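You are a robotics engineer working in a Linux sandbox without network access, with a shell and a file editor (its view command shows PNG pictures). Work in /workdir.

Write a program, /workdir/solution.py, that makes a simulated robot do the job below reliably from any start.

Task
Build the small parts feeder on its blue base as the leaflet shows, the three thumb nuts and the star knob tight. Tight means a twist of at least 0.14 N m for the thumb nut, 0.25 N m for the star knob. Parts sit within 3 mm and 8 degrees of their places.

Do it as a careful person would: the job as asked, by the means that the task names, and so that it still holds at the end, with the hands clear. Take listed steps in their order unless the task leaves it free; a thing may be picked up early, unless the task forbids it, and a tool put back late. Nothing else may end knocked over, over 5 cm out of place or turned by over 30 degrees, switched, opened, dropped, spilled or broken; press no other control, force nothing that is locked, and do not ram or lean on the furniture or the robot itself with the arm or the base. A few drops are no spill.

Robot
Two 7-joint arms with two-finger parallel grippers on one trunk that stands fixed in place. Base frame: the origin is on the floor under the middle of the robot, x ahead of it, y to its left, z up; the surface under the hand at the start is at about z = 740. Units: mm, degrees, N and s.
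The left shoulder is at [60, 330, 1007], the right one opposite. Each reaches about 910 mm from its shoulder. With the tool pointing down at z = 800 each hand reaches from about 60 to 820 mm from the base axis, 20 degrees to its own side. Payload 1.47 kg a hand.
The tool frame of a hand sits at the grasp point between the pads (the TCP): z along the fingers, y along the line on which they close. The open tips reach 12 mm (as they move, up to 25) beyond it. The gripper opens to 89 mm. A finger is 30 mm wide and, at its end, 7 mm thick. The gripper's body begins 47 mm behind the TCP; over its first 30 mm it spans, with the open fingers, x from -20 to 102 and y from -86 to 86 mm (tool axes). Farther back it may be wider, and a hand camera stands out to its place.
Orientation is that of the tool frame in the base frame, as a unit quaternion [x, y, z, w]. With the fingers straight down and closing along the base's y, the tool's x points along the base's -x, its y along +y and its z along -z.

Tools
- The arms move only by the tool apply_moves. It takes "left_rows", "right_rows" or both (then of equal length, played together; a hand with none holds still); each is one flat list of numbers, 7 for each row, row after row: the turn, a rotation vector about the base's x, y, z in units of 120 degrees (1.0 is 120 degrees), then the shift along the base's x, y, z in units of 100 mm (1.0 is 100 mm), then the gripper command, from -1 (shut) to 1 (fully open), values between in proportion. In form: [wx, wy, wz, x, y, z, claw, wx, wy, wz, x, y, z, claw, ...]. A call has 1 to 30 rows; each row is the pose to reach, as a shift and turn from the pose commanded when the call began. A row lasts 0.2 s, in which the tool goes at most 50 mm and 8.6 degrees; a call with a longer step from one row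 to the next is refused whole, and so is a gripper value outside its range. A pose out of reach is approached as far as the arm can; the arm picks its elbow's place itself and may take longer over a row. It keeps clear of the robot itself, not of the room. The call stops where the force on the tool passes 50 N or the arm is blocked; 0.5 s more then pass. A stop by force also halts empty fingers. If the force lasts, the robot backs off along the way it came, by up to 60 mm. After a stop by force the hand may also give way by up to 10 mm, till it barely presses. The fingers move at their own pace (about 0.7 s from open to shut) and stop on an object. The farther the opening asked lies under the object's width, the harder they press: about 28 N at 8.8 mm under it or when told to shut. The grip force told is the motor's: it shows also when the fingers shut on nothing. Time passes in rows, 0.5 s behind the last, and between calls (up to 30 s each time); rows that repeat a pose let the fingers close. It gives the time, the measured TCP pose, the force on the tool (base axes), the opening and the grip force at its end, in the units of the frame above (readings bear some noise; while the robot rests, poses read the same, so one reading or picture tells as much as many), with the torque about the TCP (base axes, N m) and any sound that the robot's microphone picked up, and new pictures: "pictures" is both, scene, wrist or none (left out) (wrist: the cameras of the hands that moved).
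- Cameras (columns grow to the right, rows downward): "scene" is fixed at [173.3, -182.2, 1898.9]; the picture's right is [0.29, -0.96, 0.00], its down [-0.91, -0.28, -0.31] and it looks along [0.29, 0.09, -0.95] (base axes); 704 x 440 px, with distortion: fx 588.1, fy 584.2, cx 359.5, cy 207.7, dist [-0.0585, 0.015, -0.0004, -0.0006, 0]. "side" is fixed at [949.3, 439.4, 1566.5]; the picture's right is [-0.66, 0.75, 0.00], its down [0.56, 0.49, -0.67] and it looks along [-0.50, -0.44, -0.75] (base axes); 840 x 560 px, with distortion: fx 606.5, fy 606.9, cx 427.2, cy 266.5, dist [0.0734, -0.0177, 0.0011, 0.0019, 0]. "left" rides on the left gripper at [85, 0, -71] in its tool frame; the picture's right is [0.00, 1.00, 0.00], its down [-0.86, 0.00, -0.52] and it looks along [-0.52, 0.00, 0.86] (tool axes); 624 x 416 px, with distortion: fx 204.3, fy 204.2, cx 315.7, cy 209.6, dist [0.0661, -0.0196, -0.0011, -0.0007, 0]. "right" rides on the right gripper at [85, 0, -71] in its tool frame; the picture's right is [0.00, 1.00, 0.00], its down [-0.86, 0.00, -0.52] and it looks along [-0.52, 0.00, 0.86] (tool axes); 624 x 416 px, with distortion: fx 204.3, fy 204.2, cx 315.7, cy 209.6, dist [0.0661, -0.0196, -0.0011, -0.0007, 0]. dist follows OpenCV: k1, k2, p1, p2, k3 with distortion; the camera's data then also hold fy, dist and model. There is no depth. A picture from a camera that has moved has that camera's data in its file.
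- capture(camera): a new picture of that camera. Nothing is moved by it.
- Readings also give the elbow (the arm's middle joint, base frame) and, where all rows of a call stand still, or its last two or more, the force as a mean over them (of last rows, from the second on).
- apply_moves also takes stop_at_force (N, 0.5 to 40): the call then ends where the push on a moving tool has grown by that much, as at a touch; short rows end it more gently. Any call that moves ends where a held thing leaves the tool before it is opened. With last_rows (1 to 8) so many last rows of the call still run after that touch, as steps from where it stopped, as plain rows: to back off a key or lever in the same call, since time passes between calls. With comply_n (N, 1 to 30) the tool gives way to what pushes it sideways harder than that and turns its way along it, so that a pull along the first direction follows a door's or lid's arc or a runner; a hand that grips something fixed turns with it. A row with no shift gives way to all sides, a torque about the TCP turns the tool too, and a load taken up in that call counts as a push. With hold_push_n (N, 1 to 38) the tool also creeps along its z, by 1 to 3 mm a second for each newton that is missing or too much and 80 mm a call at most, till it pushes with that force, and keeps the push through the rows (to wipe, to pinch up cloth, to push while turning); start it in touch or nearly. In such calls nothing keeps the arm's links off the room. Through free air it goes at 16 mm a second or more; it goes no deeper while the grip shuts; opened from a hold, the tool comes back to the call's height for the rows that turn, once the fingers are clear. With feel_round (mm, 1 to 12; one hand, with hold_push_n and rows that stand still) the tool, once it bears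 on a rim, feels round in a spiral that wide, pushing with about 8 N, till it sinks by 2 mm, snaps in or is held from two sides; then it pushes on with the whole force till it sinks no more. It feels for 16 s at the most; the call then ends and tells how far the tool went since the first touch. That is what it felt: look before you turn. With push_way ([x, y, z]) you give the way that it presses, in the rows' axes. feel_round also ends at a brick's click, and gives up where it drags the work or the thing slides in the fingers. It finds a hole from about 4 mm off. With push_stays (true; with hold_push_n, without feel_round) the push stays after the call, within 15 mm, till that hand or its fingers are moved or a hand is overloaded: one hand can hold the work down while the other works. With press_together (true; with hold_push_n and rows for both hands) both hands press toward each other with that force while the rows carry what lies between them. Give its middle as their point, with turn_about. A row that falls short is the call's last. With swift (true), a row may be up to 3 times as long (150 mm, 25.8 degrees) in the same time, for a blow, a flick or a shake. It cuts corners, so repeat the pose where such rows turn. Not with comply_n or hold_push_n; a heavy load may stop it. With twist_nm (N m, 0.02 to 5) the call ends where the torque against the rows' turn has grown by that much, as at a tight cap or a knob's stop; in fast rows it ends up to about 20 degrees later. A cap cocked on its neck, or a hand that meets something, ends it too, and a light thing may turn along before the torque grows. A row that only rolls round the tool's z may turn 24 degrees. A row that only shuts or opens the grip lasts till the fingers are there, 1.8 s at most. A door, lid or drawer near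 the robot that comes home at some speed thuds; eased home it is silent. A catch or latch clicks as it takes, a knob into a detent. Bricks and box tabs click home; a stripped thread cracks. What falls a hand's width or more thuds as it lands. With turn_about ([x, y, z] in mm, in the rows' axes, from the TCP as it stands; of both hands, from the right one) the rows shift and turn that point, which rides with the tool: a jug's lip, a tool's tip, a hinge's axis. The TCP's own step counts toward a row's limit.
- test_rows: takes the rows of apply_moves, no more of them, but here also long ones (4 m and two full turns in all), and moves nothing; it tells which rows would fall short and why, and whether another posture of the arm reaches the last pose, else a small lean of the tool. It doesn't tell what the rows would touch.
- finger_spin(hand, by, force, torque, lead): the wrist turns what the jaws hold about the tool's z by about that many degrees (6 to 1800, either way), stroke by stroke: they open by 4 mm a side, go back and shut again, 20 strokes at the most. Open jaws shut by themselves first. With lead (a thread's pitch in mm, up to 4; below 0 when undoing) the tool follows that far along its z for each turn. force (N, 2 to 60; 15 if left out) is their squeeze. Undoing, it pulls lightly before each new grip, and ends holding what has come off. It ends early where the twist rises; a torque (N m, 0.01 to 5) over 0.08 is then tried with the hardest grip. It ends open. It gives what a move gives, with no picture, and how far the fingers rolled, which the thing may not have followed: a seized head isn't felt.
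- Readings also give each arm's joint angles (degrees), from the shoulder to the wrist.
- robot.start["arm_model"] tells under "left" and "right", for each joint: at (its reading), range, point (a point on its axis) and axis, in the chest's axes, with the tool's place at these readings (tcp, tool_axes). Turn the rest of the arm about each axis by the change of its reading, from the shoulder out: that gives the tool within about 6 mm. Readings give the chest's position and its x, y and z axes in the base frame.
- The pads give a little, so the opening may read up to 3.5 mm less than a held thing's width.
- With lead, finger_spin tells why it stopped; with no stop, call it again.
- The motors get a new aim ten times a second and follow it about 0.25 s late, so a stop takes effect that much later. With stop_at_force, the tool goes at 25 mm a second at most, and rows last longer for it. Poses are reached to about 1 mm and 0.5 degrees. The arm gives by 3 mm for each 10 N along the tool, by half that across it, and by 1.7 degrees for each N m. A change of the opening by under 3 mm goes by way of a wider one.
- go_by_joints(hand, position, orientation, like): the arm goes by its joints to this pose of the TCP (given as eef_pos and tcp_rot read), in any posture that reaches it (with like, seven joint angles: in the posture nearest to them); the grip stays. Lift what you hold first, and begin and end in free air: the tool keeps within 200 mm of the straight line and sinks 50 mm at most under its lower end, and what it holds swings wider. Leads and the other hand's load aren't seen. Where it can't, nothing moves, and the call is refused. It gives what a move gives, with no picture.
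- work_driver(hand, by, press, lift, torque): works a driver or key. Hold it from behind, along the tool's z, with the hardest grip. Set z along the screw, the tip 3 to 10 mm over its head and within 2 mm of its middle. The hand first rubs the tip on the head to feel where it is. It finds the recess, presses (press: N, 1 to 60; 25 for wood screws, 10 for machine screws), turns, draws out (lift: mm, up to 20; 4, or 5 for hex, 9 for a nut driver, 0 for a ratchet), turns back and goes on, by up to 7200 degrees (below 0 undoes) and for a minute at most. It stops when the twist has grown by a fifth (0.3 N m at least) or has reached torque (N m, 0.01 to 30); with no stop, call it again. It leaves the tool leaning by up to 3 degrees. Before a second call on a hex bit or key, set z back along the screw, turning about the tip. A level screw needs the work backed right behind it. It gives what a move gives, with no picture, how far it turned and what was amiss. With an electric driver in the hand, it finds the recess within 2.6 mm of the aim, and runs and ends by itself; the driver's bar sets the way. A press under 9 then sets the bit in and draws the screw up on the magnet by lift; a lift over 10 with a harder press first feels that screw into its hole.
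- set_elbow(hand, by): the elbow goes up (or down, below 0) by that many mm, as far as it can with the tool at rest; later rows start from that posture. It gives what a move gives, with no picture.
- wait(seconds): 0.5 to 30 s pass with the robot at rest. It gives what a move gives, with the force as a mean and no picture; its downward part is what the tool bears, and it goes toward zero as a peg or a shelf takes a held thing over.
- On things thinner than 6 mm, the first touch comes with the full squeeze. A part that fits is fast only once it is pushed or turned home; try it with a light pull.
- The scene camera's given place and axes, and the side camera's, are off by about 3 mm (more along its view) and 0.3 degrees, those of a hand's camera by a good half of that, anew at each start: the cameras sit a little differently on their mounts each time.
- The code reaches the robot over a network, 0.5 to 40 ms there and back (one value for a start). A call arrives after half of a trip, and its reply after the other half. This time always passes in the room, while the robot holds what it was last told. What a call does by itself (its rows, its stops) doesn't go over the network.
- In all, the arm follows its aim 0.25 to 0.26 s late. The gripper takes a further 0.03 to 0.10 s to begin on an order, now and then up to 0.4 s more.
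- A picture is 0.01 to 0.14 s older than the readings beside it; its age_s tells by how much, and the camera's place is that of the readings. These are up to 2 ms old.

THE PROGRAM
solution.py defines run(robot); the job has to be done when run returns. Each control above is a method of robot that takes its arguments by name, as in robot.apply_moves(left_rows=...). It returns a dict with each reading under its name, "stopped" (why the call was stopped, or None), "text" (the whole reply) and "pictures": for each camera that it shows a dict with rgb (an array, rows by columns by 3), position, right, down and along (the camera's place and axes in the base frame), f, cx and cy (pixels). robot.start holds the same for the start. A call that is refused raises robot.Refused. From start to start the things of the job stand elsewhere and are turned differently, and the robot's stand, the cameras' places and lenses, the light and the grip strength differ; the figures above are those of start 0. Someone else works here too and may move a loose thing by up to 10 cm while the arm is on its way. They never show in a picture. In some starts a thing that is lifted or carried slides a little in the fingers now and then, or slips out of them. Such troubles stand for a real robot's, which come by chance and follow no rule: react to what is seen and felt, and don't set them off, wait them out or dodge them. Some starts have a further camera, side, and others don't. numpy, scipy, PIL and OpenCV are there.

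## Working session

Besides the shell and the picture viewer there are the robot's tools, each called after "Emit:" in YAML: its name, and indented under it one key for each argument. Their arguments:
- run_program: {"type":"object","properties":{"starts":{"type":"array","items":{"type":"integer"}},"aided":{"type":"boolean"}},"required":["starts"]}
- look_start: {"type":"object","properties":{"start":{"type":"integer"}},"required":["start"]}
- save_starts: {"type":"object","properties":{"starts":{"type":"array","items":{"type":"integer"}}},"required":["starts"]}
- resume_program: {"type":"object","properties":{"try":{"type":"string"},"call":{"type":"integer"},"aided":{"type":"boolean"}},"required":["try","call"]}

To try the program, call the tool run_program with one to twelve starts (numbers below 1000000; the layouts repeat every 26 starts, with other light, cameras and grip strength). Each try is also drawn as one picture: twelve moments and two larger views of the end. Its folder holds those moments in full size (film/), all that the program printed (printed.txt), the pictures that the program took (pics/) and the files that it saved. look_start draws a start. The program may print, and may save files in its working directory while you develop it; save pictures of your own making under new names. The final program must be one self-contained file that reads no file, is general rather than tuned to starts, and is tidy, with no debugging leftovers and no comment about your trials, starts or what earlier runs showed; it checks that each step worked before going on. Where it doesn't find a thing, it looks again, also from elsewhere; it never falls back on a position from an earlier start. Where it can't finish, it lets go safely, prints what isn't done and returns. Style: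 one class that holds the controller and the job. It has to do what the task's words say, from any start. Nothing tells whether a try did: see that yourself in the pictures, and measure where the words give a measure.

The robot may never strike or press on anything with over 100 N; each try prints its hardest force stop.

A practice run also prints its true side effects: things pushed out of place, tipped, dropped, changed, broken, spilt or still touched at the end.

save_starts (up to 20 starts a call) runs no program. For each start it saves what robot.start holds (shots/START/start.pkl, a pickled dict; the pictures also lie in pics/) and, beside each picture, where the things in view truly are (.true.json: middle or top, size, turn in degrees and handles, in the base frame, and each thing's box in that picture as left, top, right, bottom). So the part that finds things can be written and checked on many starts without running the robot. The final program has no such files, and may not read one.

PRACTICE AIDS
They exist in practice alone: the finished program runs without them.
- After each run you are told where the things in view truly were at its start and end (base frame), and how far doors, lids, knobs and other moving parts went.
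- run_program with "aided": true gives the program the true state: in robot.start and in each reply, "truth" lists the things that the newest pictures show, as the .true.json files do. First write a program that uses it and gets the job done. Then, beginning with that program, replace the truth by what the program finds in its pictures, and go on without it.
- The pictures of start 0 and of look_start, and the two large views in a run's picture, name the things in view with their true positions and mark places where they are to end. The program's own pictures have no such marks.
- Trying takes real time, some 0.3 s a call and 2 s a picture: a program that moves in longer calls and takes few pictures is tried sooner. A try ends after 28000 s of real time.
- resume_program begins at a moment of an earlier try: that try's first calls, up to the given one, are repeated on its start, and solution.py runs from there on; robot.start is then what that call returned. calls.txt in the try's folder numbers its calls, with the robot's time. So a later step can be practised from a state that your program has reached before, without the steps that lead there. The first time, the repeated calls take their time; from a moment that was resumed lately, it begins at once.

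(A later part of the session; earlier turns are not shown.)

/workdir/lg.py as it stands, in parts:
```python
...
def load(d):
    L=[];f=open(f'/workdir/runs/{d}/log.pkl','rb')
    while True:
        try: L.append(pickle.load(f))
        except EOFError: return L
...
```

Emit:
run_program:
  starts: [27,4,13,21,6,8]
  aided: true

```text
start 27: the program ran to its end; ended at 753 s after 494 calls; force stops 0; side effects: none; picture: runs/012_start27/film.png
truly, at the start (base frame, mm): feeder base middle [492.0, -161.0, 757.0], turned 87.0 degrees; magnet coil middle [475.0, 150.0, 773.0], turned 131.0 degrees; spring pack middle [517.0, -35.0, 784.0], turned 32.0 degrees; spring pack middle [430.0, 57.0, 784.0], turned 137.0 degrees; spring pack middle [309.0, -40.0, 792.0], turned 131.0 degrees; drive plate middle [411.0, 306.0, 777.0], turned 136.0 degrees; drive cover middle [676.0, 271.0, 784.0], turned 130.0 degrees; small feeder bowl middle [468.0, -536.0, 762.0], turned -3.0 degrees; centre cone middle [588.0, 42.0, 749.0], turned -104.0 degrees; clamp washer middle [342.0, -305.0, 758.0], turned -90.0 degrees; track wiper middle [637.0, -347.0, 757.0], turned 33.0 degrees; air jet middle [636.0, -420.0, 757.0], turned -41.0 degrees; light gate middle [634.0, -97.0, 757.0], turned -117.0 degrees; thumb nut middle [298.0, -365.0, 747.0], turned 31.0 degrees; thumb nut middle [509.0, -404.0, 747.0], turned -106.0 degrees; thumb nut middle [382.0, 131.0, 747.0], turned 179.0 degrees
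truly, at the end (base frame, mm): feeder base middle [492.0, -161.0, 757.0], turned 87.0 degrees; magnet coil middle [475.0, 150.0, 773.0], turned 131.0 degrees; spring pack middle [434.0, -157.0, 808.0], turned 87.0 degrees; spring pack middle [518.0, -115.0, 808.0], turned -33.0 degrees; spring pack middle [513.0, -209.0, 808.0], turned -153.0 degrees; drive plate middle [488.0, -160.0, 871.0], turned 87.0 degrees; drive cover middle [676.0, 271.0, 784.0], turned 130.0 degrees; small feeder bowl middle [493.0, -157.0, 890.0], turned 87.0 degrees; centre cone middle [489.0, -161.0, 881.0], turned -81.0 degrees; clamp washer middle [489.0, -160.0, 891.0], turned -66.0 degrees; track wiper middle [637.0, -347.0, 757.0], turned 33.0 degrees; air jet middle [636.0, -420.0, 757.0], turned -41.0 degrees; light gate middle [634.0, -97.0, 757.0], turned -117.0 degrees; thumb nut middle [298.0, -365.0, 747.0], turned 31.0 degrees; thumb nut middle [435.0, -151.0, 848.0], turned -74.0 degrees; thumb nut middle [382.0, 131.0, 747.0], turned 179.0 degrees
Stopped: the star knob does not run down tight on its thread. Not done: star knob, light gate, air jet, track wiper.
t 753.4 cpu 173 MB 355

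start 4: the program ran to its end; ended at 790 s after 460 calls; force stops 0; side effects: none; picture: runs/012_start4/film.png
truly, at the start (base frame, mm): feeder base middle [456.0, -130.0, 757.0], turned -90.0 degrees; magnet coil middle [592.0, -79.0, 773.0], turned -77.0 degrees; spring pack middle [259.0, -80.0, 792.0], turned -96.0 degrees; spring pack middle [485.0, 54.0, 784.0], turned -45.0 degrees; spring pack middle [347.0, -260.0, 784.0], turned 86.0 degrees; drive plate middle [342.0, 200.0, 777.0], turned -69.0 degrees; drive cover middle [610.0, 224.0, 784.0], turned -106.0 degrees; small feeder bowl middle [448.0, -543.0, 762.0], turned 96.0 degrees; centre cone middle [620.0, -247.0, 749.0], turned 97.0 degrees; clamp washer middle [292.0, -305.0, 758.0], turned -90.0 degrees; track wiper middle [610.0, -148.0, 757.0], turned 177.0 degrees; air jet middle [470.0, -301.0, 765.0], turned 127.0 degrees; light gate middle [547.0, 68.0, 757.0], turned 16.0 degrees; thumb nut middle [230.0, 68.0, 747.0], turned -129.0 degrees; thumb nut middle [368.0, -394.0, 747.0], turned -73.0 degrees; thumb nut middle [299.0, -208.0, 755.0], turned -81.0 degrees
truly, at the end (base frame, mm): feeder base middle [456.0, -130.0, 757.0], turned -90.0 degrees; magnet coil middle [592.0, -79.0, 773.0], turned -77.0 degrees; spring pack middle [434.0, -83.0, 808.0], turned 30.0 degrees; spring pack middle [514.0, -130.0, 808.0], turned -91.0 degrees; spring pack middle [432.0, -177.0, 808.0], turned 150.0 degrees; drive plate middle [460.0, -130.0, 871.0], turned -90.0 degrees; drive cover middle [610.0, 224.0, 784.0], turned -106.0 degrees; small feeder bowl middle [448.0, -543.0, 762.0], turned 96.0 degrees; centre cone middle [620.0, -247.0, 749.0], turned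 97.0 degrees; clamp washer middle [292.0, -305.0, 758.0], turned -90.0 degrees; track wiper middle [610.0, -148.0, 757.0], turned 177.0 degrees; air jet middle [470.0, -301.0, 765.0], turned 127.0 degrees; light gate middle [547.0, 68.0, 757.0], turned 16.0 degrees; thumb nut middle [230.0, 68.0, 747.0], turned -129.0 degrees; thumb nut middle [368.0, -394.0, 747.0], turned -73.0 degrees; thumb nut middle [514.0, -137.0, 848.0], turned -86.0 degrees
Stopped: the thumb nut does not run down tight on its thread. Not done: thumb nut, feeder bowl, centre cone, clamp washer, star knob, light gate, air jet, track wiper.
t 789.9 cpu 140 MB 363

start 13: the program ran to its end; ended at 781 s after 517 calls; force stops 0; side effects: none; picture: runs/012_start13/film.png
truly, at the start (base frame, mm): feeder base middle [535.0, 25.0, 757.0], turned -174.0 degrees; magnet coil middle [518.0, 316.0, 773.0], turned -171.0 degrees; spring pack middle [627.0, 282.0, 784.0], turned -111.0 degrees; spring pack middle [356.0, 23.0, 792.0], turned -64.0 degrees; spring pack middle [485.0, 200.0, 784.0], turned 63.0 degrees; drive plate middle [400.0, 447.0, 777.0], turned 101.0 degrees; drive cover middle [704.0, 418.0, 784.0], turned 78.0 degrees; small feeder bowl middle [608.0, -373.0, 762.0], turned -72.0 degrees; centre cone middle [568.0, 204.0, 749.0], turned -153.0 degrees; clamp washer middle [392.0, -155.0, 758.0], turned -90.0 degrees; track wiper middle [372.0, 105.0, 765.0], turned -161.0 degrees; air jet middle [679.0, 67.0, 757.0], turned 59.0 degrees; light gate middle [371.0, -309.0, 757.0], turned 58.0 degrees; thumb nut middle [330.0, -62.0, 747.0], turned 144.0 degrees; thumb nut middle [360.0, -232.0, 747.0], turned -82.0 degrees; thumb nut middle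 [518.0, -166.0, 755.0], turned -76.0 degrees
truly, at the end (base frame, mm): feeder base middle [535.0, 25.0, 757.0], turned -174.0 degrees; magnet coil middle [518.0, 316.0, 773.0], turned -171.0 degrees; spring pack middle [486.0, 44.0, 808.0], turned 66.0 degrees; spring pack middle [540.0, -33.0, 808.0], turned -174.0 degrees; spring pack middle [580.0, 52.0, 808.0], turned -55.0 degrees; drive plate middle [535.0, 21.0, 871.0], turned 65.0 degrees; drive cover middle [704.0, 418.0, 784.0], turned 78.0 degrees; small feeder bowl middle [531.0, 25.0, 890.0], turned -174.0 degrees; centre cone middle [536.0, 20.0, 881.0], turned -176.0 degrees; clamp washer middle [535.0, 21.0, 891.0], turned -68.0 degrees; track wiper middle [372.0, 105.0, 765.0], turned -161.0 degrees; air jet middle [679.0, 67.0, 757.0], turned 59.0 degrees; light gate middle [371.0, -309.0, 757.0], turned 58.0 degrees; thumb nut middle [330.0, -62.0, 747.0], turned 144.0 degrees; thumb nut middle [360.0, -232.0, 747.0], turned -82.0 degrees; thumb nut middle [534.0, -34.0, 848.0], turned -120.0 degrees
Stopped: the star knob does not run down tight on its thread. Not done: star knob, light gate, air jet, track wiper.
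t 780.9 cpu 182 MB 364

start 21: the program ran to its end; ended at 892 s after 590 calls; force stops 0; side effects: none; picture: runs/012_start21/film.png
truly, at the start (base frame, mm): feeder base middle [511.0, -53.0, 757.0], turned 93.0 degrees; magnet coil middle [560.0, 85.0, 773.0], turned -125.0 degrees; spring pack middle [297.0, 136.0, 792.0], turned -70.0 degrees; spring pack middle [378.0, 1.0, 784.0], turned -72.0 degrees; spring pack middle [485.0, -185.0, 784.0], turned 175.0 degrees; drive plate middle [329.0, 350.0, 777.0], turned -95.0 degrees; drive cover middle [591.0, 332.0, 784.0], turned -27.0 degrees; small feeder bowl middle [556.0, -483.0, 762.0], turned -149.0 degrees; centre cone middle [454.0, 109.0, 749.0], turned 88.0 degrees; clamp washer middle [292.0, -255.0, 758.0], turned -90.0 degrees; track wiper middle [255.0, -376.0, 757.0], turned -95.0 degrees; air jet middle [340.0, -387.0, 757.0], turned -26.0 degrees; light gate middle [360.0, -229.0, 757.0], turned -164.0 degrees; thumb nut middle [293.0, -185.0, 755.0], turned -131.0 degrees; thumb nut middle [237.0, 70.0, 747.0], turned 128.0 degrees; thumb nut middle [253.0, 17.0, 755.0], turned 158.0 degrees
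truly, at the end (base frame, mm): feeder base middle [511.0, -53.0, 757.0], turned 93.0 degrees; magnet coil middle [560.0, 85.0, 773.0], turned -125.0 degrees; spring pack middle [533.0, -5.0, 808.0], turned -27.0 degrees; spring pack middle [453.0, -55.0, 808.0], turned 93.0 degrees; spring pack middle [536.0, -99.0, 808.0], turned -147.0 degrees; drive plate middle [507.0, -53.0, 871.0], turned -148.0 degrees; drive cover middle [591.0, 332.0, 784.0], turned -27.0 degrees; small feeder bowl middle [511.0, -49.0, 890.0], turned 93.0 degrees; centre cone middle [507.0, -52.0, 881.0], turned 66.0 degrees; clamp washer middle [507.0, -52.0, 891.0], turned -66.0 degrees; track wiper middle [255.0, -376.0, 757.0], turned -95.0 degrees; air jet middle [340.0, -387.0, 757.0], turned -26.0 degrees; light gate middle [360.0, -229.0, 757.0], turned -164.0 degrees; thumb nut middle [453.0, -48.0, 848.0], turned -118.0 degrees; thumb nut middle [237.0, 70.0, 747.0], turned 128.0 degrees; thumb nut middle [253.0, 17.0, 755.0], turned 158.0 degrees
Stopped: the star knob does not run down tight on its thread. Not done: star knob, light gate, air jet, track wiper.
t 892.5 cpu 189 MB 367

start 6: the program ran to its end; ended at 797 s after 516 calls; force stops 0; side effects: none; picture: runs/012_start6/film.png
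truly, at the start (base frame, mm): feeder base middle [500.0, -130.0, 757.0], turned -89.0 degrees; magnet coil middle [610.0, 109.0, 773.0], turned -46.0 degrees; spring pack middle [538.0, 128.0, 784.0], turned 33.0 degrees; spring pack middle [281.0, -43.0, 784.0], turned -109.0 degrees; spring pack middle [308.0, -184.0, 792.0], turned -96.0 degrees; drive plate middle [430.0, 258.0, 777.0], turned -9.0 degrees; drive cover middle [625.0, 265.0, 784.0], turned 92.0 degrees; small feeder bowl middle [527.0, -528.0, 762.0], turned -119.0 degrees; centre cone middle [520.0, 57.0, 749.0], turned 60.0 degrees; clamp washer middle [342.0, -305.0, 758.0], turned -90.0 degrees; track wiper middle [337.0, -382.0, 749.0], turned 23.0 degrees; air jet middle [499.0, -310.0, 765.0], turned -38.0 degrees; light gate middle [424.0, -290.0, 765.0], turned -5.0 degrees; thumb nut middle [321.0, 206.0, 747.0], turned 15.0 degrees; thumb nut middle [657.0, -58.0, 747.0], turned 8.0 degrees; thumb nut middle [539.0, -11.0, 747.0], turned 108.0 degrees
truly, at the end (base frame, mm): feeder base middle [500.0, -130.0, 757.0], turned -89.0 degrees; magnet coil middle [610.0, 109.0, 773.0], turned -46.0 degrees; spring pack middle [477.0, -177.0, 808.0], turned 151.0 degrees; spring pack middle [476.0, -83.0, 808.0], turned 31.0 degrees; spring pack middle [558.0, -130.0, 808.0], turned -90.0 degrees; drive plate middle [504.0, -131.0, 871.0], turned -89.0 degrees; drive cover middle [625.0, 265.0, 784.0], turned 92.0 degrees; small feeder bowl middle [499.0, -134.0, 890.0], turned -89.0 degrees; centre cone middle [504.0, -130.0, 881.0], turned 68.0 degrees; clamp washer middle [505.0, -131.0, 891.0], turned -69.0 degrees; track wiper middle [337.0, -382.0, 749.0], turned 23.0 degrees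; air jet middle [499.0, -310.0, 765.0], turned -38.0 degrees; light gate middle [424.0, -290.0, 765.0], turned -5.0 degrees; thumb nut middle [321.0, 206.0, 747.0], turned 15.0 degrees; thumb nut middle [657.0, -58.0, 747.0], turned 8.0 degrees; thumb nut middle [558.0, -136.0, 848.0], turned 49.0 degrees
Stopped: the star knob does not run down tight on its thread. Not done: star knob, light gate, air jet, track wiper.
t 797.1 cpu 166 MB 361

start 8: the program ran to its end; ended at 887 s after 609 calls; force stops 0; side effects: none; picture: runs/012_start8/film.png
truly, at the start (base frame, mm): feeder base middle [489.0, -73.0, 757.0], turned -90.0 degrees; magnet coil middle [452.0, 68.0, 773.0], turned 3.0 degrees; spring pack middle [279.0, -132.0, 784.0], turned 90.0 degrees; spring pack middle [352.0, -121.0, 792.0], turned -70.0 degrees; spring pack middle [686.0, -76.0, 784.0], turned -88.0 degrees; drive plate middle [352.0, 279.0, 777.0], turned 177.0 degrees; drive cover middle [669.0, 246.0, 784.0], turned 88.0 degrees; small feeder bowl middle [501.0, -456.0, 762.0], turned -165.0 degrees; centre cone middle [517.0, 304.0, 749.0], turned 77.0 degrees; clamp washer middle [342.0, -255.0, 758.0], turned -90.0 degrees; track wiper middle [513.0, -178.0, 755.0], turned -99.0 degrees; air jet middle [630.0, -162.0, 757.0], turned -159.0 degrees; light gate middle [617.0, -2.0, 757.0], turned 36.0 degrees; thumb nut middle [340.0, -25.0, 755.0], turned -73.0 degrees; thumb nut middle [635.0, -107.0, 747.0], turned -168.0 degrees; thumb nut middle [515.0, 107.0, 747.0], turned 165.0 degrees
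truly, at the end (base frame, mm): feeder base middle [489.0, -73.0, 757.0], turned -90.0 degrees; magnet coil middle [452.0, 68.0, 773.0], turned 3.0 degrees; spring pack middle [466.0, -120.0, 808.0], turned 150.0 degrees; spring pack middle [466.0, -26.0, 808.0], turned 30.0 degrees; spring pack middle [547.0, -73.0, 808.0], turned -90.0 degrees; drive plate middle [494.0, -73.0, 871.0], turned 150.0 degrees; drive cover middle [669.0, 246.0, 784.0], turned 88.0 degrees; small feeder bowl middle [489.0, -76.0, 890.0], turned -90.0 degrees; centre cone middle [494.0, -72.0, 881.0], turned 46.0 degrees; clamp washer middle [494.0, -73.0, 891.0], turned -62.0 degrees; track wiper middle [317.0, -399.0, 757.0], turned -120.0 degrees; air jet middle [630.0, -162.0, 757.0], turned -159.0 degrees; light gate middle [617.0, -2.0, 757.0], turned 36.0 degrees; thumb nut middle [547.0, -79.0, 848.0], turned -123.0 degrees; thumb nut middle [635.0, -107.0, 747.0], turned -168.0 degrees; thumb nut middle [515.0, 107.0, 747.0], turned 165.0 degrees
Stopped: the star knob does not run down tight on its thread. Not done: star knob, light gate, air jet, track wiper.
t 886.5 cpu 184 MB 367
```

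```bash
cd /workdir && cat tv.py | head -20; awk '/pick thumb nut/{f=1} f' runs/012_start27/trace.txt | cut -c1-215 | grep -v "plan " | head -120
```

```text
# tv.py RUN [from [to]] [-x regex to drop] : compact trace
import sys,re
a=sys.argv[1:];drop=None
if '-x' in a: i=a.index('-x');drop=a[i+1];a=a[:i]
lo,hi=(list(map(float,a[1:]))+[0,1e9][len(a)-1:])[:2]
prev=None
for l in open(f'/workdir/runs/{a[0]}/trace.txt'):
    try: t=float(l.split()[0])
    except Exception: continue
    if not lo<=t<=hi or drop and re.search(drop,l): continue
    l=l.rstrip()
    for x,y in ((' stop_at_force=',' s'),('hold_push_n=','push'),(r'stopped +\d+ : +changed by as much','STOP'),(r'\(\d+\.\ds\)',''),('apply_',''),('the twist at the wrist rose to the torque asked for','TORQUE'),('it turns too hard, or the strokes slip, at about','SLIP'),('fingers rolled:','roll'),(r'-0\.(?=[ \]])','0'),(r'\.(?=[ \]])',''),(' +',' '),(r'\[ ','['),(', ',' '),('spring pack','spring'),('thumb nut','nut'),('feeder bowl','bowl'),('centre cone','cone'),('drive ',''),('magnet ',''),(r'^ ?(\d+)\.\d',r'\1')): l=re.sub(x,y,l)
    if ' plan ' in l:
        key=l.split('take')[0].split(' ',2)[2][:22]
        if key==prev: continue
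        prev=key
    print(l[:200])
  352.2 #247 pick thumb nut True o19.1 g24.6 F[0.5, -0.1, -0.9] held d[ 0.2  0.9 -0.7] t0/0 (0.4s)
  358.3 #251 sight [-0.3 -0.1 -0.   0.   0.5 -0. ] o19.1 held d[-0.8  0.9 -0.1] t0/0 (0.3s)
  361.2 #255 sight [-0. -0.  0.  0. -0.  0.] o19.1 held d[-0.7  0.6 -0.4] t0/1 (0.3s)
  362.3 #257    apply_ stop_at_force=3 [435.0, -151.5, 877.6] F [-0.1, 1.2, -0.4] o 19.1  stopped  7 :  changed by as much  held d[-0.8  0.1 -0.9] t0/0
  364.2 #257 insert True at[-0.7  0.8  5.8  0.1  0.1  0. ] held d[-0.8  0.1 -0.9] t0/0 (2.1s)
  364.2 #257 free_roll (-80, 40) (0.0s)
  364.2 #258    apply_ hold_push_n=4 [435.1, -153.1, 875.2] F [-1.1, -0.3, 4.9] o 19.1    held d[ 0.9 -1.1 -2.3] t0/0
  374.2 #262    apply_ twist_nm=0.1 [434.5, -150.9, 871.9] F [-0.7, -1.2, 0.8] o 19.1 T0.02 g23.6 j98.0 [434.0, -150.0, 854.0] y68.0 base[([492.0, -161.0], 87.0)]   
  379.2 #264    apply_ twist_nm=0.1 [434.6, -151.0, 871.7] F [-0.4, 0.3, 1.0] o 19.3 T-0.01 g24.6 j97.6 [435.0, -151.0, 853.0] y-52.0 base[([492.0, -161.0], 87.0)]   
  383.9 #266    apply_ twist_nm=0.1 [434.6, -151.2, 871.5] F [1.1, 0.0, -0.1] o 19.4 T0.04 g24.3 j97.3 [435.0, -151.0, 853.0] y-172.0 base[([492.0, -161.0], 87.0)]   
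  388.6 #268    apply_ twist_nm=0.1 [434.8, -151.0, 871.9] F [1.1, 0.3, 0.3] o 19.2 T0.02 g25.2 j97.6 [435.0, -151.0, 853.0] y67.0 base[([492.0, -161.0], 87.0)]   
  393.2 #270    apply_ twist_nm=0.1 [435.0, -151.0, 872.4] F [-0.8, -0.5, 2.9] o 19.1 T0.01 g24.7 j98.0 [435.0, -151.0, 852.0] y-53.0 base[([492.0, -161.0], 87.0)]   
  398.2 #272    apply_ twist_nm=0.1 [434.6, -151.2, 871.4] F [-0.1, 0.9, 0.3] o 19.2 T0.02 g23.5 j97.2 [435.0, -151.0, 852.0] y-173.0 base[([492.0, -161.0], 87.0)]   
  402.9 #274    apply_ twist_nm=0.1 [434.5, -151.1, 871.7] F [0.0, 0.0, -0.1] o 19.2 T-0.02 g23.5 j97.6 [435.0, -151.0, 852.0] y67.0 base[([492.0, -161.0], 87.0)]   
  407.6 #276    apply_ twist_nm=0.1 [434.6, -150.9, 871.9] F [-1.2, 0.5, 2.0] o 19.5 T0.02 g24.9 j97.7 [435.0, -151.0, 851.0] y-53.0 base[([492.0, -161.0], 87.0)]   
  412.2 #278    apply_ twist_nm=0.1 [434.6, -151.1, 871.7] F [0.6, -0.7, 0.8] o 19.5 T0.01 g23.2 j97.7 [435.0, -151.0, 851.0] y-173.0 base[([492.0, -161.0], 87.0)]   
  416.9 #280    apply_ twist_nm=0.1 [434.7, -151.3, 871.7] F [0.4, -0.4, 0.6] o 19.1 T0.0 g24.3 j97.5 [435.0, -151.0, 851.0] y67.0 base[([492.0, -161.0], 87.0)]   
  421.5 #282    apply_ twist_nm=0.1 [434.6, -151.4, 871.3] F [0.8, 0.2, 0.4] o 19.3 T0.02 g24.6 j97.2 [435.0, -151.0, 850.0] y-53.0 base[([492.0, -161.0], 87.0)]   
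  426.2 #284    apply_ twist_nm=0.1 [434.6, -151.3, 871.7] F [0.3, -0.5, 0.7] o 19.2 T0.05 g23.6 j97.4 [435.0, -151.0, 850.0] y-173.0 base[([492.0, -161.0], 87.0)]   
  430.8 #286    apply_ twist_nm=0.1 [434.6, -151.1, 872.2] F [0.7, -1.4, 3.2] o 19.2 T0.02 g23.6 j97.8 [434.0, -150.0, 850.0] y67.0 base[([492.0, -161.0], 87.0)]   
  435.5 #288    apply_ twist_nm=0.1 [434.6, -151.0, 871.6] F [-0.9, 0.6, 2.1] o 19.3 T-0.01 g24.7 j97.5 [435.0, -151.0, 849.0] y-53.0 base[([492.0, -161.0], 87.0)]   
  440.4 #290    apply_ twist_nm=0.1 [434.6, -151.2, 871.6] F [0.8, -1.5, -0.6] o 19.1 T-0.03 g23.2 j97.2 [434.0, -151.0, 849.0] y-173.0 base[([492.0, -161.0], 87.0)]   
  445.5 #292    apply_ twist_nm=0.1 [434.4, -150.9, 871.0] F [0.1, -0.1, 0.4] o 19.1 T-0.05 g23.4 j97.5 [434.0, -151.0, 849.0] y67.0 base[([492.0, -161.0], 87.0)]   
  450.3 #294    apply_ twist_nm=0.1 [434.5, -150.9, 871.0] F [0.0, 0.3, 0.6] o 19.4 T0.02 g24.0 j97.4 [435.0, -151.0, 848.0] y-53.0 base[([492.0, -161.0], 87.0)]   
  455.0 #296    apply_ twist_nm=0.1 [434.6, -151.1, 872.6] F [0.0, 0.4, 0.8] o 19.2 T-0.01 g22.3 j-6.3 [434.0, -151.0, 848.0] y-64.0 base[([492.0, -161.0], 87.0)] stopped  4 : the torque grew by the amount asked  
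  457.8 #298    apply_ twist_nm=0.17500000000000002 [434.5, -150.9, 871.6] F [0.0, -1.2, 0.5] o 19.4 T-0.05 g24.9 j15.4 [435.0, -151.0, 848.0] y-75.0 base[([492.0, -161.0], 87.0)] stopped  15 : the torque grew by th
  464.0 #298 tighten True (0.4s)
  472.9 #307 seated thumb nut True q1.18 off[-0.3  0.8  1.2  0.1  0.1  0. ] truth d[-0.7  0.4  0.3] y-75.0 t0 ==== (0.0s)
  479.6 #313 inspect feeder bowl right 2v q1.37[464.9 -530.8 740.2 y-3.1 t0.1] truth d[ 0.4 -0.1  0.2] y-3.0 t0 (3.2s)
  492.6 #322 pick feeder bowl True o4.6 g23.5 F[-0.6, -0.1, -6.5] held d[-0.1 -1.   1.4] t0/1 (0.4s)
  500.5 #326 sight [ 0.5 -0.4  0.   0.8 -0.1  0.7] o4.6 held d[ 1.  -0.5  0.4] t1/1 (0.5s)
  503.8 #330 sight [-0.1 -0.2 -0.1  0.1  0.1 -0. ] o4.6 held d[0.4 0.4 0. ] t0/0 (0.4s)
  504.9 #332    apply_ stop_at_force=3 [420.7, -119.1, 907.0] F [-0.1, -1.1, -5.3] o 4.6  stopped  5 :  changed by as much  held d[0.4 0.2 0. ] t0/0
  506.8 #332 insert True at[-0.2 -0.4 -0.   0.1  0.  -0.1] held d[0.4 0.2 0. ] t0/0 (3.4s)
  516.3 #341 seated feeder bowl True q1.30 off[-0.4  0.1  0.1 -0.1 -0.1 -0. ] truth d[0.  0.8 0. ] y87.0 t0 ==== (0.0s)
  524.9 #348 inspect centre cone right 2v q1.81[587.9 42.7 740.0 y-175.9 t0.0] truth d[-0.1  0.7  0. ] y-104.0 t0 (3.2s)
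  537.4 #357 pick centre cone True o54.1 g24.7 F[-0.7, 0.9, 0.3] held d[-0.3  0.3  0.2] t0/0 (0.4s)
  541.5 #361 sight [-0.9 -0.1 -0.   0.  -0.4  0. ] o54.1 held d[-0.8  0.   0.2] t0/0 (0.3s)
  544.4 #365 sight [ 0.1 -0.  -0.   0.   0.2  0. ] o54.1 held d[-0.5  0.5  0.2] t0/1 (0.3s)
  545.5 #367    apply_ stop_at_force=3 [488.6, -161.1, 896.7] F [0.3, -0.2, 0.4] o 54.1  stopped  21 :  changed by as much  held d[-0.3 -0.   0.3] t0/1
  550.4 #368    apply_ hold_push_n=6 [489.0, -160.9, 896.4] F [-1.1, -0.8, 5.9] o 54.1    held d[-0.9  0.1 -0. ] t0/0
  552.5 #369 insert True at[ 0.4 -0.   0.1 -0.  -0.2 -0. ] held d[-0.8  0.1  0.1] t0/0 (1.1s)
  562.8 #379 seated centre cone True q1.08 off[ 1.   0.   0.6 -0.1  0.  -0. ] truth d[0.  0.2 0. ] y-81.0 t0 ==== (0.0s)
  577.1 #387 inspect clamp washer left 2v q1.22[342.5 -304.4 756.0 y34.1 t0.0] truth d[ 0.5  0.7 -0.5] y-90.0 t0 (2.9s)
  589.5 #397 pick clamp washer True o28.0 g25.2 F[0.2, 0.2, -0.4] held d[ 0.7 -0.2 -0.1] t0/0 (0.4s)
  592.3 #401 sight [-1.1 -0.1 -0.  -0.  -0.1 -0. ] o28.0 held d[-0.4 -0.6 -0.5] t0/0 (0.3s)
  595.4 #405 sight [-0.2  0.   0.   0.  -0.2  0. ] o28.0 held d[-0.8 -0.2 -0.1] t0/0 (0.3s)
  596.5 #407    apply_ stop_at_force=3 [488.8, -160.1, 929.7] F [-1.2, 0.2, -0.5] o 28.0  stopped  5 :  changed by as much  held d[-1.3 -0.5 -0.4] t0/0
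  597.9 #408    apply_ hold_push_n=4 [489.2, -160.7, 914.7] F [-2.4, 1.3, 4.0] o 28.0    held d[-0.8 -0.2 -0.4] t0/0
  604.5 #408 insert True at[ 0.2 -0.4  2.1 -0.2 -0.1  0.3] held d[-0.8 -0.2 -0.4] t0/0 (0.9s)
  614.8 #417 seated clamp washer True q1.08 off[ 0.8  0.1  0.6 -0.   0.1 -0. ] truth d[-0.3  0.4  0.5] y-66.0 t0 ==== (0.0s)
  625.0 #424 inspect star knob left 2v q1.02[498.6 39.7 740.0 y-33.0 t0.0]  (3.2s)
  637.1 #433 pick star knob True o37.9 g24.7 F[0.3, 0.1, -0.1]  (0.4s)
  640.6 #437 sight [-0.5  0.1  0.1  0.   0.2 -0. ] o37.9  (0.3s)
  643.5 #441 sight [-0.2 -0.1 -0.1 -0.   0.2  0.1] o37.9  (0.3s)
  644.6 #443    apply_ stop_at_force=3 [488.2, -160.9, 941.6] F [0.3, -1.1, 0.2] o 37.9  stopped  7 :  changed by as much  
  646.4 #443 insert True at[-0.3  0.1  8.9 -0.1 -0.1 -0.3]  (1.0s)
  646.4 #443 free_roll (-70, 80) (0.0s)
  646.4 #444    apply_ hold_push_n=4 [488.2, -160.6, 938.0] F [-1.1, 3.2, 4.3] o 39.1    
  657.0 #448    apply_ twist_nm=0.1 [488.0, -160.0, 932.5] F [0.3, 1.8, -0.1] o 41.2 T0.0 g25.1 j-56.6 [434.0, -151.0, 848.0] y-74.0 base[([492.0, -161.0], 87.0)]   
  662.1 #450    apply_ twist_nm=0.1 [488.0, -159.8, 932.7] F [0.1, 2.9, 2.4] o 38.6 T-0.02 g14.4 j-56.3 [434.0, -151.0, 848.0] y-74.0 base[([492.0, -161.0], 87.0)]   
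  667.2 #452    apply_ twist_nm=0.1 [488.4, -159.6, 932.8] F [0.7, 1.8, 2.0] o 41.4 T-0.04 g24.8 j-56.8 [434.0, -151.0, 848.0] y-74.0 base[([492.0, -161.0], 87.0)]   
  672.4 #454    apply_ twist_nm=0.1 [488.1, -159.9, 932.9] F [2.2, -2.0, 1.5] o 39.0 T0.05 g14.3 j-56.5 [434.0, -151.0, 848.0] y-74.0 base[([492.0, -161.0], 87.0)]   
  677.5 #456    apply_ twist_nm=0.1 [487.7, -160.5, 932.5] F [0.7, -1.8, -0.4] o 41.6 T0.04 g24.0 j-56.3 [434.0, -151.0, 848.0] y-74.0 base[([492.0, -161.0], 87.0)]   
  682.6 #458    apply_ twist_nm=0.1 [487.8, -160.4, 932.8] F [0.2, 0.0, 2.8] o 38.7 T0.04 g14.5 j-56.9 [434.0, -151.0, 848.0] y-74.0 base[([492.0, -161.0], 87.0)]   
  687.6 #460    apply_ twist_nm=0.1 [488.0, -160.0, 932.4] F [0.2, -0.4, 0.1] o 41.7 T0.0 g24.2 j-56.7 [434.0, -151.0, 848.0] y-74.0 base[([492.0, -161.0], 87.0)]   
  692.7 #462    apply_ twist_nm=0.1 [488.0, -160.0, 932.2] F [0.4, -0.2, -0.2] o 38.8 T-0.01 g14.4 j-56.2 [434.0, -151.0, 848.0] y-74.0 base[([492.0, -161.0], 87.0)]   
  697.7 #464    apply_ twist_nm=0.1 [488.1, -159.8, 932.6] F [2.6, 0.5, -0.3] o 41.6 T0.06 g24.7 j-57.0 [434.0, -151.0, 848.0] y-74.0 base[([492.0, -161.0], 87.0)]   
  702.9 #466    apply_ twist_nm=0.1 [487.9, -160.1, 932.9] F [0.0, -0.3, 2.3] o 38.6 T-0.02 g14.0 j-56.6 [434.0, -151.0, 848.0] y-74.0 base[([492.0, -161.0], 87.0)]   
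  707.9 #468    apply_ twist_nm=0.1 [487.7, -160.7, 931.8] F [-0.1, 0.4, 0.4] o 41.8 T0.02 g24.5 j-56.4 [434.0, -151.0, 848.0] y-74.0 base[([492.0, -161.0], 87.0)]   
  713.0 #470    apply_ twist_nm=0.1 [487.6, -160.9, 932.3] F [-0.3, -1.2, 0.4] o 38.2 T-0.02 g14.5 j-57.0 [434.0, -151.0, 848.0] y-74.0 base[([492.0, -161.0], 87.0)]   
  718.0 #472    apply_ twist_nm=0.1 [487.9, -159.9, 932.2] F [0.9, 2.3, 0.0] o 41.8 T0.02 g24.4 j-56.7 [434.0, -151.0, 848.0] y-74.0 base[([492.0, -161.0], 87.0)]   
  723.1 #474    apply_ twist_nm=0.1 [487.5, -159.7, 933.2] F [-0.3, 0.4, 0.3] o 38.3 T-0.06 g14.6 j16.7 [435.0, -151.0, 848.0] y-74.0 base[([492.0, -161.0], 87.0)] stopped  7 : the torque grew by the amount asked  
  727.3 #476    apply_ twist_nm=0.3125 [488.5, -160.3, 932.8] F [0.7, -0.9, 1.5] o 38.3 T-0.11 g20.2 j56.7 [435.0, -151.0, 848.0] y-74.0 base[([492.0, -161.0], 87.0)] stopped  12 : the torque grew by the amount aske
  731.4 #476 tighten True (0.3s)
  742.4 #486 seated star knob False q0.88 off[  0.2  -0.1  -0.3   0.    0.1 -21.7]  (0.0s)
  747.7 #492 inspect star knob left 2v q0.95[487.9 -160.1 892.7 y65.6 t0.0]  (1.9s)
  747.7 #492 seated star knob False q0.95 off[  0.   -0.2  -0.3   0.    0.1 -21.8]  (0.0s)
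  753.4 #494 END
```

```bash
cd /workdir && for s in 4 13 21 6 8; do echo == $s; grep -a "twist_nm\|tighten\|free_roll\|seated thumb\|seated star" runs/012_start$s/trace.txt | awk '/stopped|twist_nm=0.[13][0-9]|tighten|free_roll|seated/' | sed 's/apply_ twist_nm=//; s/base\[.*\])\?\] *//; s/00000000000002//; s/: the torque.*//' | cut -c1-150 | head -16; done; python3 - <<'E'
from lg import *
L=load('012_start27')
for i in (295,297): print(L[i]['r']['text'][:900]);print()
E
```

```text
== 4
  521.8 #359 free_roll (-80, 40) (0.0s)
  613.6 #398    0.1 [514.0, -137.1, 872.4] F [1.1, 1.3, 0.3] o 19.3 T-0.02 g20.1 j67.6 [514.0, -137.0, 848.0] y-65.0 base[([456.0, -130.0], -90.0)] st
  616.7 #400    0.175 [513.5, -137.3, 871.9] F [0.7, 0.7, 0.5] o 19.3 T0.07 g22.7 j26.4 [514.0, -137.0, 848.0] y-73.0 base[([456.0, -130.0], -90.0)]  
  626.6 #402    0.1 [513.2, -137.5, 872.8] F [0.1, 0.5, -0.2] o 19.1 T-0.07 g22.5 j90.4 [514.0, -137.0, 848.0] y-72.0 base[([456.0, -130.0], -90.0)] s
  629.1 #404    0.175 [513.7, -137.0, 871.9] F [-1.8, 0.9, 1.1] o 19.4 T0.08 g22.6 j26.4 [514.0, -137.0, 848.0] y-75.0 base[([456.0, -130.0], -90.0)] 
  639.9 #406    0.1 [514.0, -136.8, 871.5] F [-0.3, 1.0, -0.9] o 19.0 T-0.07 g22.4 j90.7 [514.0, -137.0, 848.0] y-74.0 base[([456.0, -130.0], -90.0)] 
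  642.5 #408    0.175 [513.9, -137.2, 872.1] F [0.3, 0.7, 0.5] o 19.2 T0.1 g23.3 j27.1 [514.0, -137.0, 848.0] y-77.0 base[([456.0, -130.0], -90.0)]   
  653.1 #410    0.1 [514.0, -136.8, 872.5] F [0.4, 1.8, -0.4] o 19.2 T-0.05 g21.7 j90.8 [514.0, -137.0, 848.0] y-76.0 base[([456.0, -130.0], -90.0)] s
  655.6 #412    0.175 [513.7, -137.1, 871.9] F [0.4, 0.2, -0.2] o 19.2 T0.1 g23.0 j27.0 [514.0, -137.0, 848.0] y-79.0 base[([456.0, -130.0], -90.0)]  
  666.3 #414    0.1 [514.4, -136.4, 872.1] F [0.8, 0.5, 0.3] o 19.3 T0.08 g21.2 j91.8 [514.0, -137.0, 848.0] y-78.0 base[([456.0, -130.0], -90.0)] sto
  668.7 #416    0.175 [513.9, -137.1, 872.2] F [-0.6, -0.8, 0.6] o 19.1 T0.09 g22.8 j27.4 [514.0, -137.0, 848.0] y-80.0 base[([456.0, -130.0], -90.0)]
  678.6 #418    0.1 [513.5, -137.0, 872.6] F [0.6, 0.2, -0.2] o 19.3 T-0.06 g21.0 j90.0 [514.0, -137.0, 848.0] y-79.0 base[([456.0, -130.0], -90.0)] s
  681.1 #420    0.175 [514.3, -137.6, 872.0] F [-0.3, 0.0, 0.0] o 19.3 T0.1 g22.8 j27.5 [514.0, -137.0, 848.0] y-81.0 base[([456.0, -130.0], -90.0)]  
  690.6 #422    0.1 [514.3, -136.3, 872.0] F [1.0, 1.1, 1.0] o 19.2 T-0.03 g20.8 j91.2 [514.0, -137.0, 848.0] y-80.0 base[([456.0, -130.0], -90.0)] st
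  693.1 #424    0.175 [513.9, -137.2, 872.2] F [-0.3, -0.6, -1.3] o 19.1 T0.09 g23.0 j27.5 [514.0, -137.0, 848.0] y-82.0 base[([456.0, -130.0], -90.0)
  703.1 #426    0.1 [513.9, -136.8, 872.4] F [0.5, 1.2, 1.3] o 19.0 T-0.02 g21.2 j90.3 [514.0, -137.0, 848.0] y-81.0 base[([456.0, -130.0], -90.0)] st
== 13
  373.8 #275 free_roll (-30, 100) (0.0s)
  454.8 #310    0.1 [534.2, -32.7, 872.1] F [2.2, 1.0, -0.2] o 19.2 T0.01 g25.0 j-81.8 [534.0, -33.0, 848.0] y-112.0 base[([535.0, 25.0], -174.0)] sto
  459.2 #312    0.175 [532.7, -32.8, 871.5] F [0.7, 0.5, 0.0] o 19.4 T-0.01 g26.2 j1.9 [534.0, -33.0, 848.0] y-120.0 base[([535.0, 25.0], -174.0)] sto
  461.4 #312 tighten True (0.3s)
  473.9 #323 seated thumb nut True q1.59 off[ 1.1  0.5  0.5  0.3  0.1 -0. ] truth d[-0.5 -0.1  0.6] y-120.0 t0 ==== (0.0s)
  673.2 #467 free_roll (-70, 80) (0.0s)
  752.1 #498    0.1 [535.1, 20.7, 932.7] F [0.2, 0.2, 0.5] o 38.2 T-0.03 g12.6 j-22.0 [534.0, -33.0, 848.0] y-120.0 base[([535.0, 25.0], -174.0)] stop
  756.3 #500    0.3125 [534.3, 20.6, 933.0] F [0.0, -0.1, 0.3] o 38.2 T-0.14 g25.5 j18.8 [534.0, -34.0, 848.0] y-120.0 base[([535.0, 25.0], -174.0)] s
  761.6 #500 tighten True (0.3s)
  771.5 #510 seated star knob False q0.87 off[ -0.4   0.6   0.8   0.2   0.  -19.2]  (0.0s)
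  777.6 #516 seated star knob False q0.98 off[ -0.3   0.2   0.    0.3  -0.  -22. ]  (0.0s)
== 21
  370.9 #278 free_roll (-120, 10) (0.0s)
  457.6 #314    0.1 [453.4, -48.6, 872.7] F [-0.3, -0.7, 0.0] o 19.3 T-0.01 g26.6 j1.9 [453.0, -48.0, 848.0] y-101.0 base[([511.0, -53.0], 93.0)] stop
  462.2 #316    0.175 [453.7, -48.2, 872.5] F [0.8, 0.4, 0.8] o 19.4 T0.03 g28.1 j53.2 [453.0, -48.0, 848.0] y-119.0 base[([511.0, -53.0], 93.0)] stop
  470.5 #316 tighten True (0.4s)
  479.6 #325 seated thumb nut True q1.30 off[ 0.2  0.5  0.6  0.  -0.1 -0. ] truth d[0.4 0.1 0.4] y-119.0 t0 ==== (0.0s)
  781.5 #539 free_roll (-70, 80) (0.0s)
  859.6 #570    0.1 [506.2, -52.7, 931.7] F [0.6, -0.2, 0.2] o 37.8 T-0.09 g16.6 j15.4 [453.0, -49.0, 848.0] y-118.0 base[([511.0, -53.0], 93.0)] stop
  863.7 #572    0.3125 [506.6, -52.8, 932.9] F [0.4, -0.3, 1.0] o 38.4 T-0.12 g28.2 j54.5 [453.0, -48.0, 848.0] y-118.0 base[([511.0, -53.0], 93.0)] s
  869.5 #572 tighten True (0.3s)
  880.6 #582 seated star knob False q0.86 off[  0.2   0.2  -0.2  -0.   -0.1 -20.1]  (0.0s)
  886.9 #588 seated star knob False q1.03 off[  0.1   0.   -0.6  -0.1  -0.1 -21.8]  (0.0s)
== 6
  367.0 #267 free_roll (-30, 100) (0.0s)
  448.4 #302    0.1 [557.1, -135.5, 871.7] F [0.1, 0.8, -0.8] o 19.3 T-0.09 g27.7 j4.4 [558.0, -136.0, 848.0] y58.0 base[([500.0, -130.0], -89.0)] sto
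  453.0 #304    0.175 [557.3, -136.6, 872.0] F [-0.3, 1.5, 1.0] o 19.1 T0.12 g27.9 j35.6 [558.0, -137.0, 848.0] y52.0 base[([500.0, -130.0], -89.0)]  
  464.1 #306    0.1 [556.9, -137.4, 872.1] F [0.2, 0.9, 0.6] o 19.0 T-0.03 g26.0 j96.8 [558.0, -136.0, 848.0] y54.0 base[([500.0, -130.0], -89.0)] sto
  466.7 #308    0.175 [556.8, -136.6, 872.2] F [0.6, 1.8, -0.2] o 19.4 T0.13 g28.0 j36.0 [558.0, -136.0, 848.0] y50.0 base[([500.0, -130.0], -89.0)]  
  478.2 #310    0.1 [557.3, -136.7, 872.3] F [0.3, -0.7, -0.5] o 19.2 T-0.06 g25.8 j97.8 [558.0, -136.0, 848.0] y51.0 base[([500.0, -130.0], -89.0)] s
  480.8 #312    0.175 [557.8, -136.4, 871.9] F [0.0, 0.3, 2.4] o 19.1 T0.15 g27.7 j35.8 [558.0, -136.0, 848.0] y48.0 base[([500.0, -130.0], -89.0)]   
  490.3 #312 tighten True (0.4s)
  501.9 #322 seated thumb nut True q1.73 off[-0.4  0.6  0.4  0.1  0.1  0. ] truth d[-0.6 -0.2  0.5] y48.0 t0 ==== (0.0s)
  686.0 #465 free_roll (-70, 80) (0.1s)
  766.0 #496    0.1 [503.7, -130.9, 931.5] F [-0.3, 1.0, 0.4] o 38.0 T-0.08 g13.6 j17.7 [557.0, -137.0, 848.0] y49.0 base[([500.0, -130.0], -89.0)] st
  770.2 #498    0.3125 [503.6, -130.7, 932.1] F [0.1, 0.8, 1.8] o 38.1 T-0.14 g27.8 j56.1 [558.0, -136.0, 848.0] y49.0 base[([500.0, -130.0], -89.0)] 
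  775.5 #498 tighten True (0.4s)
  785.9 #508 seated star knob False q0.95 off[ -0.4  -0.2   0.1   0.2   0.1 -21.7]  (0.0s)
  791.2 #514 seated star knob False q0.98 off[ -0.2  -0.3   0.    0.2   0.1 -22.2]  (0.0s)
== 8
  380.9 #280 free_roll (-20, 100) (0.0s)
  471.8 #319    0.1 [547.1, -79.7, 874.5] F [0.2, 0.6, 0.2] o 19.1 T-0.04 g26.6 j-8.5 [547.0, -80.0, 848.0] y-111.0 base[([489.0, -73.0], -90.0)] stop
  474.7 #321    0.175 [545.8, -79.6, 873.2] F [0.3, 0.1, -0.2] o 19.3 T-0.07 g28.4 j20.3 [547.0, -80.0, 848.0] y-124.0 base[([489.0, -73.0], -90.0)] s
  480.6 #321 tighten True (0.4s)
  491.4 #332 seated thumb nut True q1.61 off[-1.1  0.7  0.1  0.1  0.   0. ] truth d[-0.2  0.5  0.4] y-123.0 t0 ==== (0.0s)
  779.7 #560 free_roll (-70, 80) (0.1s)
  858.0 #591    0.1 [493.4, -72.8, 932.0] F [-0.3, -0.2, 0.2] o 38.0 T-0.07 g16.7 j3.7 [547.0, -79.0, 848.0] y-123.0 base[([489.0, -73.0], -90.0)] sto
  862.5 #593    0.3125 [493.6, -73.0, 930.8] F [0.2, -0.2, -0.2] o 38.3 T-0.15 g27.5 j-37.7 [547.0, -79.0, 848.0] y-123.0 base[([489.0, -73.0], -90.0)
  868.1 #593 tighten True (0.4s)
  876.5 #602 seated star knob False q0.70 off[ -1.2   0.1  -0.2   0.1  -0.  -18. ]  (0.0s)
  882.8 #608 seated star knob False q0.95 off[ -0.3   0.1  -0.2   0.1  -0.  -22.5]  (0.0s)
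t: 456.5
left_eef_pos: [250.2, 520.3, 1050.0]
left_tcp_rot: [0.925, 0.381, -0.001, 0.001]
left_wrist_force: [0.0, -1.3, -1.3]
left_ft_torque: [0.01, -0.02, 0.04]
left_opening: 88.4
left_grip_force: 0.0
left_joint angles: [-44.5, -41.7, -0.4, 138.5, -0.1, 83.3, 0.0]
left_elbow: [-52.0, 220.8, 1259.6]
right_eef_pos: [434.6, -151.1, 872.6]
right_tcp_rot: [0.963, 0.271, -0.001, 0.0]
right_wrist_force: [0.0, 0.4, 0.8]
right_ft_torque: [-0.01, -0.02, -0.01]
right_opening: 19.2
right_grip_force: 22.3
right_joint angles: [13.6, -2.6, 11.9, 136.6, 0.7, 46.0, -6.3]
right_elbow: [95.8, -312.3, 1303.2]
right joints allow a turn about the tool's z of: [180.0, -170.0]
chest position: [-0.1, -0.1, 1007.1]
chest axes: [[1.0, 0.0, 0.0], [0.0, 1.0, 0.0], [0.0, 0.0, 1.0]]
stopped in row 4 (right hand): the torque grew by the amount asked; the commanded pose is now the measured one

t: 464.0
left_eef_pos: [250.2, 520.3, 1050.0]
left_tcp_rot: [0.925, 0.381, -0.001, 0.001]
left_wrist_force: [-0.3, -0.2, 0.4]
left_ft_torque: [-0.01, 0.03, 0.02]
left_opening: 88.4
left_grip_force: 0.1
left_joint angles: [-44.5, -41.7, -0.4, 138.5, -0.1, 83.3, 0.0]
left_elbow: [-52.0, 220.8, 1259.6]
right_eef_pos: [434.5, -150.9, 871.6]
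right_tcp_rot: [0.996, 0.087, 0.001, 0.003]
right_wrist_force: [0.0, -1.2, 0.5]
right_ft_torque: [0.01, 0.02, -0.05]
right_opening: 19.4
right_grip_force: 24.9
right_joint angles: [13.1, -2.6, 12.6, 136.8, 0.3, 45.7, 15.4]
right_elbow: [95.8, -312.3, 1303.2]
right joints allow a turn about the tool's z of: [160.0, -190.0]
chest position: [-0.1, -0.1, 1007.1]
chest axes: [[1.0, 0.0, 0.0], [0.0, 1.0, 0.0], [0.0, 0.0, 1.0]]
stopped in row 15 (right hand): the torque grew by the amount asked; the commanded pose is now the measured one
```

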